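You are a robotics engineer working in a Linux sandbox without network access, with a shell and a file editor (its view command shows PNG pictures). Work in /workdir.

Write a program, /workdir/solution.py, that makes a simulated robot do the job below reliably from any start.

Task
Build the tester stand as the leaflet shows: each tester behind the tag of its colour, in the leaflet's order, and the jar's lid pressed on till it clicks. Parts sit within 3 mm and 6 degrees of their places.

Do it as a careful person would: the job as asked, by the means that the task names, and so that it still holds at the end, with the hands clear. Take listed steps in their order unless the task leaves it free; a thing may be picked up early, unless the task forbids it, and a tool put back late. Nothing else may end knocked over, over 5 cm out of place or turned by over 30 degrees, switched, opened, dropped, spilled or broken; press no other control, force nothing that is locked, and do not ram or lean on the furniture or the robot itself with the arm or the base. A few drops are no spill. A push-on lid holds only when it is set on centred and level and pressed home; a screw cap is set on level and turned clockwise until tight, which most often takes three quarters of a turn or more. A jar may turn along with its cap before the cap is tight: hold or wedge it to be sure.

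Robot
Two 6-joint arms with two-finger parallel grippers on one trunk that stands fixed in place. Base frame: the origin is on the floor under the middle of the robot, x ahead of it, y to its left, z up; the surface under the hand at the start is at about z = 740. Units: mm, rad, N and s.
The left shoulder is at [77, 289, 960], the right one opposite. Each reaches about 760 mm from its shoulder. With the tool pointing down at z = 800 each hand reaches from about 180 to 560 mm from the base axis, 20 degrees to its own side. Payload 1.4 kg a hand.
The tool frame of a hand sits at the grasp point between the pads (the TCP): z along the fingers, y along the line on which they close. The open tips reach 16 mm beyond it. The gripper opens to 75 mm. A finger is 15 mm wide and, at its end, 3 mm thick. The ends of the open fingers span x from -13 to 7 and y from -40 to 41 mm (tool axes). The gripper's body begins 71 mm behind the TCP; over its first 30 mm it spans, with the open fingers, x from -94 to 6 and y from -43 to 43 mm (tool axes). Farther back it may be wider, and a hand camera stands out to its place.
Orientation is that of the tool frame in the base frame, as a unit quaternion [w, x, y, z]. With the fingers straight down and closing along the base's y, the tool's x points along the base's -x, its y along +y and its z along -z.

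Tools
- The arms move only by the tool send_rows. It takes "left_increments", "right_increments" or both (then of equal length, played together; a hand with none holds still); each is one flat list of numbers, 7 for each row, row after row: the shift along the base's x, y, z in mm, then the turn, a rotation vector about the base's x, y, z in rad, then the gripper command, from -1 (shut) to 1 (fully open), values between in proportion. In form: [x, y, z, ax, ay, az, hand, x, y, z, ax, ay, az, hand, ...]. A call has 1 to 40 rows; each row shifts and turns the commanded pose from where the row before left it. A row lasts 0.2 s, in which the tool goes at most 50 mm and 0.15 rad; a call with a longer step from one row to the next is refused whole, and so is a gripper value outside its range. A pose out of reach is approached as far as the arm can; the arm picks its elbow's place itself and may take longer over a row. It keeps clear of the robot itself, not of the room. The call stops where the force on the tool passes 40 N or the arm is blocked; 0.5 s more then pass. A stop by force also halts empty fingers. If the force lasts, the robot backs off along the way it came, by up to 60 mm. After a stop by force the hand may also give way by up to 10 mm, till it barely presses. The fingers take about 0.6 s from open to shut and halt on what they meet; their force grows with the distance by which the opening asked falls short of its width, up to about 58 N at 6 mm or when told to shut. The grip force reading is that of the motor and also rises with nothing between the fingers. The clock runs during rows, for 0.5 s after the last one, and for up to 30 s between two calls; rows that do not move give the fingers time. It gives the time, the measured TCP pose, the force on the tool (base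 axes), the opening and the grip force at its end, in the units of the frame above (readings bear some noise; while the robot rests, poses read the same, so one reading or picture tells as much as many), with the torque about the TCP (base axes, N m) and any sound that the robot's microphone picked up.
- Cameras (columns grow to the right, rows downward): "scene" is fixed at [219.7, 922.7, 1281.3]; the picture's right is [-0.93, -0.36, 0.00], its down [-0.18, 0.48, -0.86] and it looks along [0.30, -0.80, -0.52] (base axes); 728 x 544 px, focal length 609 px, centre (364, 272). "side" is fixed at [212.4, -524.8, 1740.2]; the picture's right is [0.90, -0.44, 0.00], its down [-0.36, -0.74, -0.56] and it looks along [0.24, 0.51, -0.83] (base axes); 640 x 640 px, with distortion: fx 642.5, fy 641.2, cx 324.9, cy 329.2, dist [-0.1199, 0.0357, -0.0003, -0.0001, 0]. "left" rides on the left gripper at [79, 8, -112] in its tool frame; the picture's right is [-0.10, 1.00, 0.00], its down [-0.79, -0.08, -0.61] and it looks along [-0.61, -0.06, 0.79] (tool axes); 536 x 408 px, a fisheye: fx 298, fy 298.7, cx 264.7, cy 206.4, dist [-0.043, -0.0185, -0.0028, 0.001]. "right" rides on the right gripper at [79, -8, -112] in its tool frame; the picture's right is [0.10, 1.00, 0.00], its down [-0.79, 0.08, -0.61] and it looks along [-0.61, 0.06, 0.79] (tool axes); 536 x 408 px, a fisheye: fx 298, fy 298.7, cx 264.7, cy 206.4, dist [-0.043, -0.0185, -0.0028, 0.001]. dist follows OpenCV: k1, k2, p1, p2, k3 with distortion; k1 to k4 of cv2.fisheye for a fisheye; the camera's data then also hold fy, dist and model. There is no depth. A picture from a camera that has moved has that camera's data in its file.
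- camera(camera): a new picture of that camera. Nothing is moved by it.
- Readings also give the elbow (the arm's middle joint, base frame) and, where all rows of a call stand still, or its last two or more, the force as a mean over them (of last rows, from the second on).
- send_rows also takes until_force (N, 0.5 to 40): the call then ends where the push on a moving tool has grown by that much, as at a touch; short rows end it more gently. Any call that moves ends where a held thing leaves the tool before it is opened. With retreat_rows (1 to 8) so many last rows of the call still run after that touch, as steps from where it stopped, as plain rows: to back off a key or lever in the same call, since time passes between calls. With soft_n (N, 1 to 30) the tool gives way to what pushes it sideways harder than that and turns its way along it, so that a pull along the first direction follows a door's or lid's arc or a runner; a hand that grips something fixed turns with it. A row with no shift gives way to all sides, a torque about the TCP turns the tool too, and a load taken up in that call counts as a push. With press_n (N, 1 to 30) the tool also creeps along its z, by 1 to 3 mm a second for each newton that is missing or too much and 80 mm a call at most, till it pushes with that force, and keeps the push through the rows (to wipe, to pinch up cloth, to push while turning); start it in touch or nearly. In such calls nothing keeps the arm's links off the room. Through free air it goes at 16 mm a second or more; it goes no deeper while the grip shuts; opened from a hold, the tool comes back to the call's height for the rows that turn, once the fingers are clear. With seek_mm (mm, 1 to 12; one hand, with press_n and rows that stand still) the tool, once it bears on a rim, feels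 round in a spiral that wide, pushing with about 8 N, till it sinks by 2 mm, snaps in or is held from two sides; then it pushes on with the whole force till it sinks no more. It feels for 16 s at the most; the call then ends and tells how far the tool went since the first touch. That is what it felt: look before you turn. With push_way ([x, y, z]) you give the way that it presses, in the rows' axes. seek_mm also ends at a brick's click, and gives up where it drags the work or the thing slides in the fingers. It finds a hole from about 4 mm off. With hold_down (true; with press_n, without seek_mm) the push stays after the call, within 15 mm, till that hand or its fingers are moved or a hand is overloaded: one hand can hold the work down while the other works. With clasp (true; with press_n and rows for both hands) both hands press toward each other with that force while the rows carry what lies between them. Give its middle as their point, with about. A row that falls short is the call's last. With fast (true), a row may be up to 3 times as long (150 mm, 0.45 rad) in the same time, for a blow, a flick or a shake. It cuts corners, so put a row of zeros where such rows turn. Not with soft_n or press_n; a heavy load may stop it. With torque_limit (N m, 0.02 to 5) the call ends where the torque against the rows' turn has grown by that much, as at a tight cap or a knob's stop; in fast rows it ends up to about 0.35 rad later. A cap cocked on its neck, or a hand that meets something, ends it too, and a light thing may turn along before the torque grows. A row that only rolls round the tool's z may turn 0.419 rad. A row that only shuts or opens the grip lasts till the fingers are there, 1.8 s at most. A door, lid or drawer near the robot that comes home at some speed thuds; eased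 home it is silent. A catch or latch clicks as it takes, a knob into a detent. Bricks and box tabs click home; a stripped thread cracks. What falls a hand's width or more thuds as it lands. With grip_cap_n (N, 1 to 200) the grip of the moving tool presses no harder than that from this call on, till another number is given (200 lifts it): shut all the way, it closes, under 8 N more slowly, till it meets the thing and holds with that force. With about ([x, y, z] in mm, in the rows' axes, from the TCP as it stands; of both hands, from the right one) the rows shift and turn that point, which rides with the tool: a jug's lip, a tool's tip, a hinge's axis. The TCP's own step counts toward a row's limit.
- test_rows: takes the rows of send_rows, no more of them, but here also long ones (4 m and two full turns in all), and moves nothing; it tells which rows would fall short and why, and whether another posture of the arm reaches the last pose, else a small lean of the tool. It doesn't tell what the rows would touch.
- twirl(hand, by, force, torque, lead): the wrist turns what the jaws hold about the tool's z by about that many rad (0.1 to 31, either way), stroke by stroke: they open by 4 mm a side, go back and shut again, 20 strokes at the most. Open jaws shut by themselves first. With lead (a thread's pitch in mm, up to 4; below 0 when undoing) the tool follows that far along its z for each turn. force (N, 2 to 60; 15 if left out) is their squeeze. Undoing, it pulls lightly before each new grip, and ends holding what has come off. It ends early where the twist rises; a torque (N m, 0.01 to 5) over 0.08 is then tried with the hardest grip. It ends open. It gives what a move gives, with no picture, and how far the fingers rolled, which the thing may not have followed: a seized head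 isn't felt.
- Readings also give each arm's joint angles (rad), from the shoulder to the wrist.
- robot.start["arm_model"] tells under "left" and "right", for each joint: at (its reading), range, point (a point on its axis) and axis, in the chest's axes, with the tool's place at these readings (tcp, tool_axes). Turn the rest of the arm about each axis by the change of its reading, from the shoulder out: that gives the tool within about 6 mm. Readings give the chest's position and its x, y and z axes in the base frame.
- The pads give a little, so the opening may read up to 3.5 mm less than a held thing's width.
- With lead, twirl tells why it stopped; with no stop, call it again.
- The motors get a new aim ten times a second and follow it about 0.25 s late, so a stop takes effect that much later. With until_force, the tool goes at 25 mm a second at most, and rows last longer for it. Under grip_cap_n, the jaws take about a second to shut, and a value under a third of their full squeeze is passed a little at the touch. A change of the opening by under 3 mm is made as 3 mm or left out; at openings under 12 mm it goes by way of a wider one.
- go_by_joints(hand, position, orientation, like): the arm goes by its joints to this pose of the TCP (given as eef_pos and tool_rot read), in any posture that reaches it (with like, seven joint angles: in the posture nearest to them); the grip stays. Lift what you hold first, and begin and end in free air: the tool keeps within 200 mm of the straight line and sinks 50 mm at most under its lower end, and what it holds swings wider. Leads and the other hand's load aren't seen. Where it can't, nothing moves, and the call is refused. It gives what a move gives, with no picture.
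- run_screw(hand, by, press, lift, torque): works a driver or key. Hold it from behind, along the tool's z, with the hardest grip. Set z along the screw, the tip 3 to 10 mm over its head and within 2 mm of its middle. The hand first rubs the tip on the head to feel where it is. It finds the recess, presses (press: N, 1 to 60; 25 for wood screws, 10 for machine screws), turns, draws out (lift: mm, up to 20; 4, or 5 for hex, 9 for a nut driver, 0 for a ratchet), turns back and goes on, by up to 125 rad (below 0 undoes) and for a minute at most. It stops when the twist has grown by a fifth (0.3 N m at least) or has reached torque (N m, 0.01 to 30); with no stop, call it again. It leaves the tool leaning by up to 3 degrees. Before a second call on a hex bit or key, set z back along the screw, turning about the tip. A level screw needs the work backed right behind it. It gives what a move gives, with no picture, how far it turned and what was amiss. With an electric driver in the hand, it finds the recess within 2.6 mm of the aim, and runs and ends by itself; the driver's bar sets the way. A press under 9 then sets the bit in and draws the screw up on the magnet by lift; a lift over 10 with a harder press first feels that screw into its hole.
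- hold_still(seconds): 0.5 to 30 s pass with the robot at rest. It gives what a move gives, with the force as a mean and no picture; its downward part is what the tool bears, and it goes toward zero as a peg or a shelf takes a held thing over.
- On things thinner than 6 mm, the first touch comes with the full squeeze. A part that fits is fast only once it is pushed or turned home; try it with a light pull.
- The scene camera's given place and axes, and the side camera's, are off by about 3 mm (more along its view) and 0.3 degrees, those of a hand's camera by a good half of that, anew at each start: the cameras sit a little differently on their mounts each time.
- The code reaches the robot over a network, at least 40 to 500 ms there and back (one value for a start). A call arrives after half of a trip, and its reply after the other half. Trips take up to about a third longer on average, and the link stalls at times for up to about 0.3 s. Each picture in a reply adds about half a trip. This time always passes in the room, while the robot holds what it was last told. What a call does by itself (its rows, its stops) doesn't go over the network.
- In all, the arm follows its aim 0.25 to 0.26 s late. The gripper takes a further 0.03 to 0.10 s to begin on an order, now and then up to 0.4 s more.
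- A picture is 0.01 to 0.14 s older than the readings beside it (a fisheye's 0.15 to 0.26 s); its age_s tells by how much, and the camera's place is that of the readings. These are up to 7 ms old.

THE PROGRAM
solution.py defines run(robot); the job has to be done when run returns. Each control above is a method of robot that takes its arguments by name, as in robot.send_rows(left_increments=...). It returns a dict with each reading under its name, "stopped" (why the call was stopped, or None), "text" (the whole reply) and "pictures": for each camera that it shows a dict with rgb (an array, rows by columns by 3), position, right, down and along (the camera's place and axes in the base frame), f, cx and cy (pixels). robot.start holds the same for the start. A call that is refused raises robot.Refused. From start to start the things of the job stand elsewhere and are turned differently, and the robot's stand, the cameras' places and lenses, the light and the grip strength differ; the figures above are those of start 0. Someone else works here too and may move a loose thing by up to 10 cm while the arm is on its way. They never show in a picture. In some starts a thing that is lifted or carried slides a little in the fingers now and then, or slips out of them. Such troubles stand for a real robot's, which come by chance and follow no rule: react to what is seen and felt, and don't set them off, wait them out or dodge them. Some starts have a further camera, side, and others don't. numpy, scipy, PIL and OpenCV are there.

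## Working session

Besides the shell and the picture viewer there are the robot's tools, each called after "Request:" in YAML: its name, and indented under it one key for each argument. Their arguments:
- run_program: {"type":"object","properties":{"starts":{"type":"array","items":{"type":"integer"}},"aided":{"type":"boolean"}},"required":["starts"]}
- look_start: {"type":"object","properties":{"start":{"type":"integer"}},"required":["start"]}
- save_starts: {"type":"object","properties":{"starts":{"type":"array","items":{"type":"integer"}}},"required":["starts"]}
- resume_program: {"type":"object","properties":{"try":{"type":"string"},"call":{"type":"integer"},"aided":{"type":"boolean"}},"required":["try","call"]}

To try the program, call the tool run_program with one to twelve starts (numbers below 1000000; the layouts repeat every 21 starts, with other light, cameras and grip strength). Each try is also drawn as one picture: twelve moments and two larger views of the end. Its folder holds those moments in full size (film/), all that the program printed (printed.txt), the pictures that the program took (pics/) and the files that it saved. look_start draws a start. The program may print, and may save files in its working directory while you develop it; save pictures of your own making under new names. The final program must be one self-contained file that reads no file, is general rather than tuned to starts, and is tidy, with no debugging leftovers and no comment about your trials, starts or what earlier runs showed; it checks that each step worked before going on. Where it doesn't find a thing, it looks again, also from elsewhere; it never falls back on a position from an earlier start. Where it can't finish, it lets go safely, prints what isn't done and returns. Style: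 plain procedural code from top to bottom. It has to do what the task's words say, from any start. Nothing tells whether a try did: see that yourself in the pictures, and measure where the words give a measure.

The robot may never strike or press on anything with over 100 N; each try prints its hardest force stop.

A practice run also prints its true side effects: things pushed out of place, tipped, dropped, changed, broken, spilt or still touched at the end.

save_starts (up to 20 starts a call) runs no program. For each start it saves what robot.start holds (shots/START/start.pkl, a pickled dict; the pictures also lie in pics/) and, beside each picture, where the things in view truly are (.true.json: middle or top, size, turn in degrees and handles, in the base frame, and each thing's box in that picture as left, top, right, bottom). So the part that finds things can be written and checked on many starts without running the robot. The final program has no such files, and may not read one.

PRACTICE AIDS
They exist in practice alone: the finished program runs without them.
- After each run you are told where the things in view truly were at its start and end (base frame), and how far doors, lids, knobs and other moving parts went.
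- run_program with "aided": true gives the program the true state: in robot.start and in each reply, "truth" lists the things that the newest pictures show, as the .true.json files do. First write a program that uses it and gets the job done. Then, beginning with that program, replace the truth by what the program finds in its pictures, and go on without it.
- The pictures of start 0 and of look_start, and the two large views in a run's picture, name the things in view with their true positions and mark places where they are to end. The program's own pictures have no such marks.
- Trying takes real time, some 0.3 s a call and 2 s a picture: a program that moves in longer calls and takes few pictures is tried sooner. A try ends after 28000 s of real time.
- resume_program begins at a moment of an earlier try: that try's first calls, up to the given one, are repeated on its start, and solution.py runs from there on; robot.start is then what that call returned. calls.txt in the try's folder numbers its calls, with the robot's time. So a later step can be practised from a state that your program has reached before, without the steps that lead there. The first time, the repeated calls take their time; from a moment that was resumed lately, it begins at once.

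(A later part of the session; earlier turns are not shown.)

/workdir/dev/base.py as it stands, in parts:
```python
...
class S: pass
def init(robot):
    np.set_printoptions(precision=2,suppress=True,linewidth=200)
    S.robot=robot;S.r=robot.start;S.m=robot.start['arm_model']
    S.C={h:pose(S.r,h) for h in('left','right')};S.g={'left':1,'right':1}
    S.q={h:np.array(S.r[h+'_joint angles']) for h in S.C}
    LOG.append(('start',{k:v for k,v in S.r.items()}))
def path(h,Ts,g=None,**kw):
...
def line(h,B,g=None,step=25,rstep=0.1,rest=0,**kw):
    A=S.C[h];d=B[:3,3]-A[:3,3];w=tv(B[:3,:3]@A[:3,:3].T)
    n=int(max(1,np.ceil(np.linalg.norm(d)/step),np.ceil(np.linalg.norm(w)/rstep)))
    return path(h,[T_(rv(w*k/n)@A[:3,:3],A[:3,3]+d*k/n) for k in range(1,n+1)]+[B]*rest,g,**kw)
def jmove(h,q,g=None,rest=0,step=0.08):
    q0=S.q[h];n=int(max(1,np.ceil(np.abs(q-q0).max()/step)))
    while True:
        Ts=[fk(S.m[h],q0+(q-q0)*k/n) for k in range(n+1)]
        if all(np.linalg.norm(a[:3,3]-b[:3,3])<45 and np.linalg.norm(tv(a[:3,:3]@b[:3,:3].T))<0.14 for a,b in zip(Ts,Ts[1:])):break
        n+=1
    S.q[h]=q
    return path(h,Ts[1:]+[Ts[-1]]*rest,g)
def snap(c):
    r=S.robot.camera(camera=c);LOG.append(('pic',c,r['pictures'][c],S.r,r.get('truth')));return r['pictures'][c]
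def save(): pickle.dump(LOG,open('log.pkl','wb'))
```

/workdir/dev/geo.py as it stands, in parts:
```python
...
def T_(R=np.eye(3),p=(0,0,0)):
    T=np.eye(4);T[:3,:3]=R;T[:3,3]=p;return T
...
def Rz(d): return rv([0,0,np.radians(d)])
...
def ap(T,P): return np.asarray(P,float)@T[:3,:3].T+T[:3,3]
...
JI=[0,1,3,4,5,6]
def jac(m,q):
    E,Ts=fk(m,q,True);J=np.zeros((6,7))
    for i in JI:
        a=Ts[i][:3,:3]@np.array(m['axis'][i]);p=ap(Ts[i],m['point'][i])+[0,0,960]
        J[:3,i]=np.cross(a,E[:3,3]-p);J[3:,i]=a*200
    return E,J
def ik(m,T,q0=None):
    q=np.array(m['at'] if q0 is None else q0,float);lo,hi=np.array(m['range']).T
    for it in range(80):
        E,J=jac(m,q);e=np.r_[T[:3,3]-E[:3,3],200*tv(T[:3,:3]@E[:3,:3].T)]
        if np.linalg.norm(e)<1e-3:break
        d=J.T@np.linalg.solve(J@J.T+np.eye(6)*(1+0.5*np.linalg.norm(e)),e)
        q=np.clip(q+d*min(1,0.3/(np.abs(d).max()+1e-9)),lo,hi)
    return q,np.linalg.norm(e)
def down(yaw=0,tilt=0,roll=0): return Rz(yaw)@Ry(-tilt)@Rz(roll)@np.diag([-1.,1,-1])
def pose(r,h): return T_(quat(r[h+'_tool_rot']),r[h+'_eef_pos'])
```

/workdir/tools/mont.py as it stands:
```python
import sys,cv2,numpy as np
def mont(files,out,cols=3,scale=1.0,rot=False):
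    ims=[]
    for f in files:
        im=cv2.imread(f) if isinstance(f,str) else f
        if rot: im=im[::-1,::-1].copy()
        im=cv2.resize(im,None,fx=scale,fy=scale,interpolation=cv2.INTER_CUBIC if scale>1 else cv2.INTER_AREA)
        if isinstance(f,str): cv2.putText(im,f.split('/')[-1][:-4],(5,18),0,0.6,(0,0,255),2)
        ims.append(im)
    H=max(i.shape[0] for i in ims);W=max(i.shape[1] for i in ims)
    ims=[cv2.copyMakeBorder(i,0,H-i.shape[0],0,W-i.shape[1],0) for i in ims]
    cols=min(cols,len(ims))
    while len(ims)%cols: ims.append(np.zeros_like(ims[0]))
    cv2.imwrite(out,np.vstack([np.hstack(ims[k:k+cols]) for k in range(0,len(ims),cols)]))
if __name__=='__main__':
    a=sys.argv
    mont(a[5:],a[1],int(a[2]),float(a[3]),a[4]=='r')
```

```bash
cd /workdir; cat > tools/st.py <<'E'
import sys;sys.path[:0]=['dev','tools']
from geo import *
import pickle
np.set_printoptions(precision=2,suppress=True,linewidth=200)
L=pickle.load(open(sys.argv[1]+'/log.pkl','rb'));m=L[0][1]['arm_model'];h='left'
for l in L:
    if l[0]!='move':continue
    r=l[4];q=np.array(r[h+'_joint angles']);E,J=jac(m[h],q);F=np.array(r.get('left_mean force',r['left_contact_force']));tau=J[:3].T@F/1e3+J[3:].T@r['left_torque']/200
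    print(((l[3]-q)*1e3)[JI].round(),-tau[JI],F,r['left_torque'])
E
python tools/st.py runs/009_start1; ls runs/009_start1 runs/009_start1/pics; python tools/mont.py viz/a.png 3 1 r runs/009_start1/pics/*left.png
```

```text
[  8.  16. -16.  -5.   7.  -7.] [-0.13 -0.33 -1.06 -0.93  0.1  -0.06] [-3.3  1.7  0.5] [-0.02, 0.04, 0.04]
[ 4. 22. -5.  0.  7. -9.] [ 0.01  0.74  0.36 -0.09  0.01  0.01] [0.1 0.  1.9] [0.01, 0.04, -0.01]
[ 7. 19. -9. -1.  7. -5.] [-0.39  0.24  0.06 -0.09  0.2  -0.06] [-0.7 -0.7  0.7] [-0.03, 0.03, 0.02]
[ 5. 13. -8. -2.  7. -3.] [ 0.18  0.09 -0.33 -0.4  -0.06  0.03] [-1.   1.2  0.9] [-0.01, 0.01, -0.01]
[  5.  38.  15. -46.   9.  -2.] [ 0.09 -0.02 -0.08 -0.08 -0.06 -0.  ] [-0.1  0.3  0.1] [0.03, 0.0, 0.01]
[ 1. -8. 19.  1.  1.  1.] [0.13 1.37 1.67 0.87 0.   0.  ] [ 3.58 -2.06  1.58] [-0.01, 0.07, 0.01]
[ 1. -8. 22. 15.  1.  2.] [ 0.    1.3   1.51  0.77 -0.02  0.  ] [ 2.87 -1.91  1.6 ] [0.02, -0.01, 0.0]
[-0. -6. 20. 26.  1.  3.] [ 0.04  1.21  1.46  0.76 -0.03  0.02] [ 2.82 -1.76  1.44] [0.01, -0.01, -0.01]
[ 1. -6. 23. 32.  1.  3.] [ 0.07  1.45  1.76  0.92  0.01 -0.02] [ 3.31 -2.08  1.7 ] [-0.04, -0.01, 0.02]
[ 1. -5. 20. 36.  1.  4.] [ 0.11  1.3   1.57  0.81 -0.03  0.03] [ 3.   -1.62  1.56] [-0.04, -0.02, -0.02]
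[ 2. -4. 24. 43.  1.  5.] [ 0.2   1.69  2.18  1.13 -0.11  0.06] [ 4.47 -2.3   1.97] [0.03, 0.01, -0.03]
[ 3. -6. 28. 58.  1.  5.] [ 0.5   1.69  2.37  1.32 -0.17  0.05] [ 5.29 -2.05  1.58] [-0.04, 0.01, 0.0]
[ 3. -5. 30. 75. -1.  6.] [ 0.36  1.4   2.38  1.45 -0.14  0.04] [ 5.53 -2.64  0.64] [0.0, 0.02, 0.0]
[ 4. -4. 33. 93. -1.  7.] [ 0.37  1.4   2.55  1.6  -0.11  0.04] [ 5.89 -2.85  0.33] [-0.05, 0.0, 0.0]
[  5.  -3.  32. 114.  -1.   8.] [ 0.28  1.2   2.69  1.79 -0.07  0.01] [ 6.44 -3.51 -0.54] [-0.04, 0.02, 0.01]
[  6.  -5.  36. 132.  -1.   8.] [ 0.28  1.35  2.85  1.83 -0.1   0.06] [ 6.68 -3.54 -0.24] [-0.02, 0.02, -0.03]
[  6.  -7.  41. 146.  -1.   9.] [ 0.33  1.18  3.03  2.08 -0.12  0.04] [ 7.41 -3.96 -1.2 ] [-0.03, -0.02, 0.0]
[  7.  -6.  41. 168.  -1.  10.] [ 0.52  1.27  3.32  2.25 -0.21  0.1 ] [ 8.37 -3.92 -1.33] [-0.02, -0.01, -0.04]
[  6.  -8.  44. 188.  -1.  10.] [ 0.54  0.92  3.28  2.36 -0.14  0.09] [ 8.75 -4.12 -2.54] [-0.11, 0.01, -0.05]
[  -2.    5.  -72. -172.   -8.    0.] [-0.32 -0.61 -0.8  -0.29  0.12 -0.02] [-1.9  0.2 -1.5] [0.0, -0.05, -0.02]
runs/009_start1:
calls.txt
film
film.png
log.pkl
pics
printed.txt
solution.py

runs/009_start1/pics:
000_left.json
000_left.png
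000_right.json
000_right.png
000_scene.json
000_scene.png
000_side.json
000_side.png
006_left.json
006_left.png
008_left.json
008_left.png
027_side.json
027_side.png
028_left.json
028_left.png
030_side.json
030_side.png
```

View /workdir/viz/a.png

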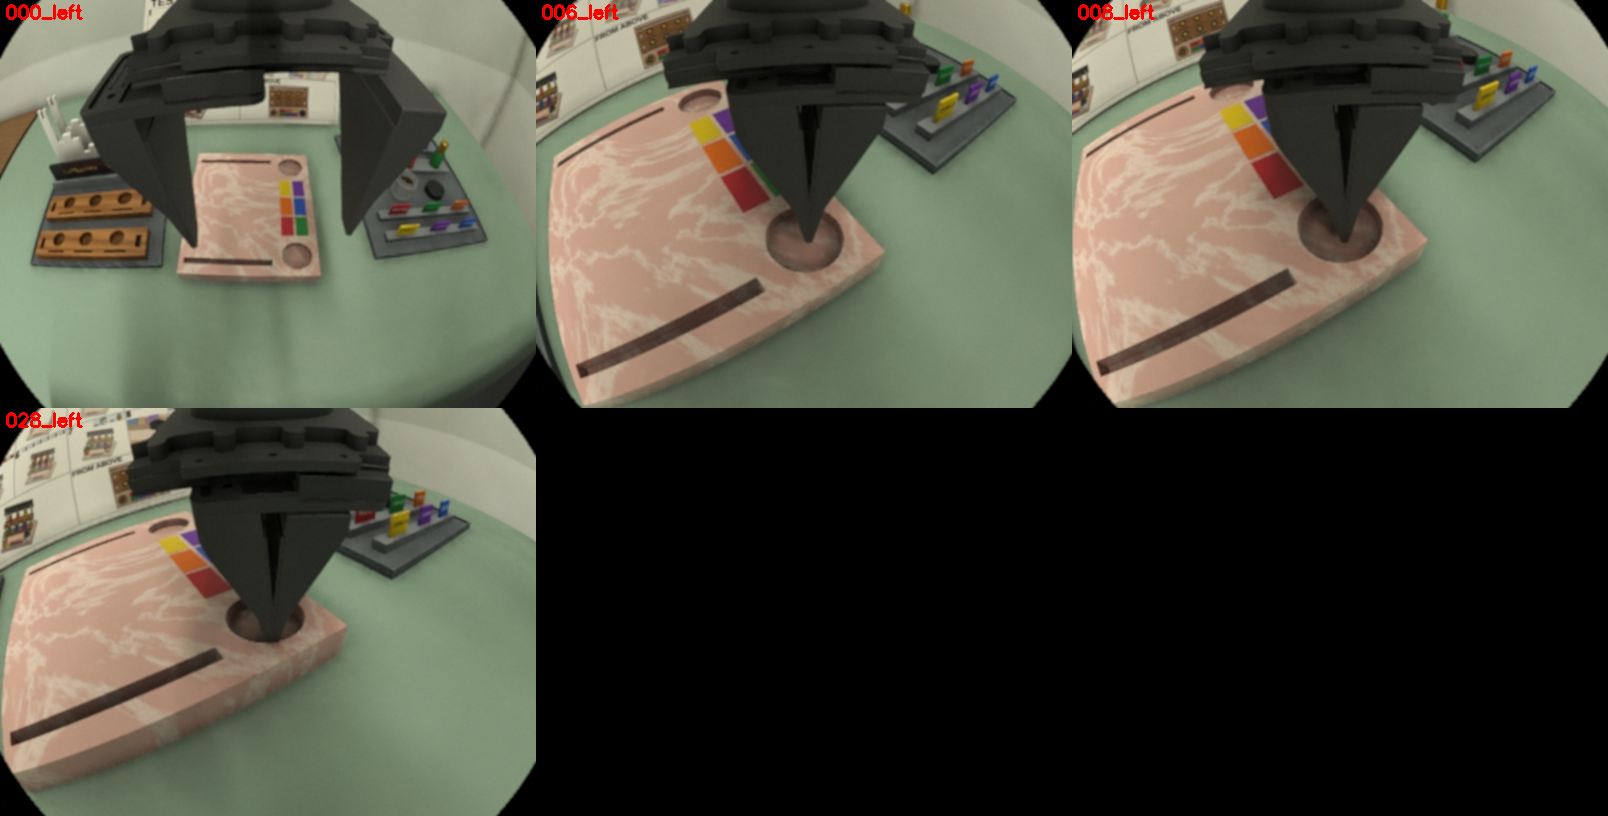

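```bash
cd /workdir; cat > dev/e4.py <<'E'
KP=np.array([80,80,1e9,80,10,10,10.])
def run(robot):
    init(robot);h='left';m=S.m[h]
    get=lambda tr:[t for t in tr if 'plinth' in t['name']][0]
    t=get(S.r['truth']);W=T_(Rz(t['yaw']),t['centre'])
    w=min([ap(W,(s*84,-65,10)) for s in(-1,1)],key=lambda p:np.hypot(p[0]-60,p[1]-300))
    az=np.degrees(np.arctan2(w[1]-300,w[0]-60));R=down(az,-5)
    line(h,T_(R,w+[0,0,60]),g=-1);line(h,T_(R,w+[0,0,25]));line(h,T_(R,w+[0,0,2]),step=5);print(S.r['left_eef_pos'])
    u=np.array([-0.86,0.5,0]);p=w+[0,0,6];F=0
    for k in range(32):
        E=pose(S.r,h);p=p+u*np.clip((E[:3,3]-p)@u+1,0,10)
        if (E[:3,3]-p)@u<1:F+=1.5
        q=ik(m,T_(R,p+u*8),S.q[h])[0];J=jac(m,q)[1]
        r=jmove(h,q+J[:3].T@(F*u+[0,0,-1])/1e3/KP,rest=1);print(F,r['left_eef_pos'],r['left_contact_force'],r['stopped'])
        if r['stopped'] or F>28 or (p-w)@u>110:break
    snap('side');snap(h);E=pose(S.r,h);jmove(h,ik(m,E,S.q[h])[0])
    line(h,T_(S.C[h][:3,:3],S.C[h][:3,3]+[3,-2,100]));snap('side');save()
E
cat dev/geo.py dev/base.py dev/e4.py > solution.py
```

```text
(no output)
```

Request:
run_program:
  starts: [1]
  aided: true

```text
start 1: the program ran to its end; ended at 31 s after 28 calls; force stops 0; side effects: none; picture: runs/010_start1/film.png
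truly, at the start (base frame, mm): pink stone plinth middle [500.0, 124.0, 750.0], turned -5.0 degrees; stepped side middle [622.0, 446.0, 825.0], turned 2.0 degrees; stepped side middle [665.0, 447.0, 825.0], turned 2.0 degrees; wooden step middle [440.0, 386.0, 754.0], turned -88.0 degrees; wooden step middle [516.0, 388.0, 754.0], turned -88.0 degrees; name board middle [578.0, 390.0, 778.0], turned -88.0 degrees; red scent tag middle [473.0, -114.0, 763.0], turned -90.0 degrees; red tester middle [586.0, -185.0, 784.0], turned -90.0 degrees; orange scent tag middle [472.0, -254.0, 763.0], turned -90.0 degrees; orange tester middle [647.0, -115.0, 784.0], turned -90.0 degrees; yellow scent tag middle [433.0, -114.0, 763.0], turned -90.0 degrees; yellow tester middle [646.0, -185.0, 784.0], turned -90.0 degrees; green scent tag middle [472.0, -184.0, 763.0], turned -90.0 degrees; green tester middle [586.0, -255.0, 784.0], turned -90.0 degrees; blue scent tag middle [432.0, -254.0, 763.0], turned -90.0 degrees; blue tester middle [646.0, -255.0, 784.0], turned -90.0 degrees
truly, at the end (base frame, mm): pink stone plinth middle [395.0, 155.0, 750.0], turned -29.0 degrees; stepped side middle [622.0, 446.0, 825.0], turned 1.0 degrees; stepped side middle [665.0, 448.0, 825.0], turned 1.0 degrees; wooden step middle [440.0, 387.0, 754.0], turned -89.0 degrees; wooden step middle [516.0, 389.0, 754.0], turned -89.0 degrees; name board middle [578.0, 390.0, 778.0], turned -89.0 degrees; red scent tag middle [473.0, -114.0, 763.0], turned -90.0 degrees; red tester middle [586.0, -185.0, 784.0], turned -90.0 degrees; orange scent tag middle [472.0, -254.0, 763.0], turned -90.0 degrees; orange tester middle [647.0, -115.0, 784.0], turned -90.0 degrees; yellow scent tag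 middle [433.0, -114.0, 763.0], turned -90.0 degrees; yellow tester middle [646.0, -185.0, 784.0], turned -90.0 degrees; green scent tag middle [472.0, -184.0, 763.0], turned -90.0 degrees; green tester middle [586.0, -255.0, 784.0], turned -90.0 degrees; blue scent tag middle [432.0, -254.0, 763.0], turned -90.0 degrees; blue tester middle [646.0, -255.0, 784.0], turned -90.0 degrees
[414.0, 65.1, 771.5]
1.5 [407.0, 69.1, 769.1] [3.3, -2.0, 3.0] None
3.0 [397.8, 74.4, 769.7] [3.1, -2.4, 1.4] None
4.5 [396.6, 74.7, 768.8] [6.4, -3.5, 2.8] None
6.0 [396.1, 75.1, 768.9] [7.1, -5.0, 0.1] None
7.5 [395.8, 75.3, 768.8] [8.7, -4.5, 2.8] None
9.0 [395.3, 75.8, 768.5] [5.5, -2.8, 2.9] None
10.5 [395.0, 75.9, 768.7] [9.0, -4.5, 2.0] None
12.0 [393.7, 76.6, 768.1] [10.9, -6.6, 2.3] None
13.5 [390.7, 78.6, 768.1] [13.0, -6.6, 1.9] None
15.0 [387.3, 81.5, 768.2] [13.4, -7.6, 3.8] None
16.5 [362.4, 99.6, 769.7] [11.0, -5.6, 3.0] None
16.5 [361.2, 100.0, 769.5] [14.0, -6.7, 2.6] None
16.5 [356.5, 103.8, 768.7] [14.6, -7.6, 4.1] None
16.5 [341.2, 114.8, 769.4] [12.5, -5.7, 2.4] None
16.5 [340.3, 115.2, 769.3] [15.1, -7.0, 3.1] None
16.5 [325.5, 124.9, 769.4] [13.5, -6.3, 4.6] None
16.5 [324.4, 125.2, 769.1] [15.6, -6.1, 3.0] None
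16.5 [323.7, 125.6, 768.8] [17.3, -7.1, 3.7] None
18.0 [277.8, 153.2, 771.8] [10.2, -5.9, 0.9] None
18.0 [275.4, 151.0, 770.6] [12.3, -7.7, 2.9] None
```

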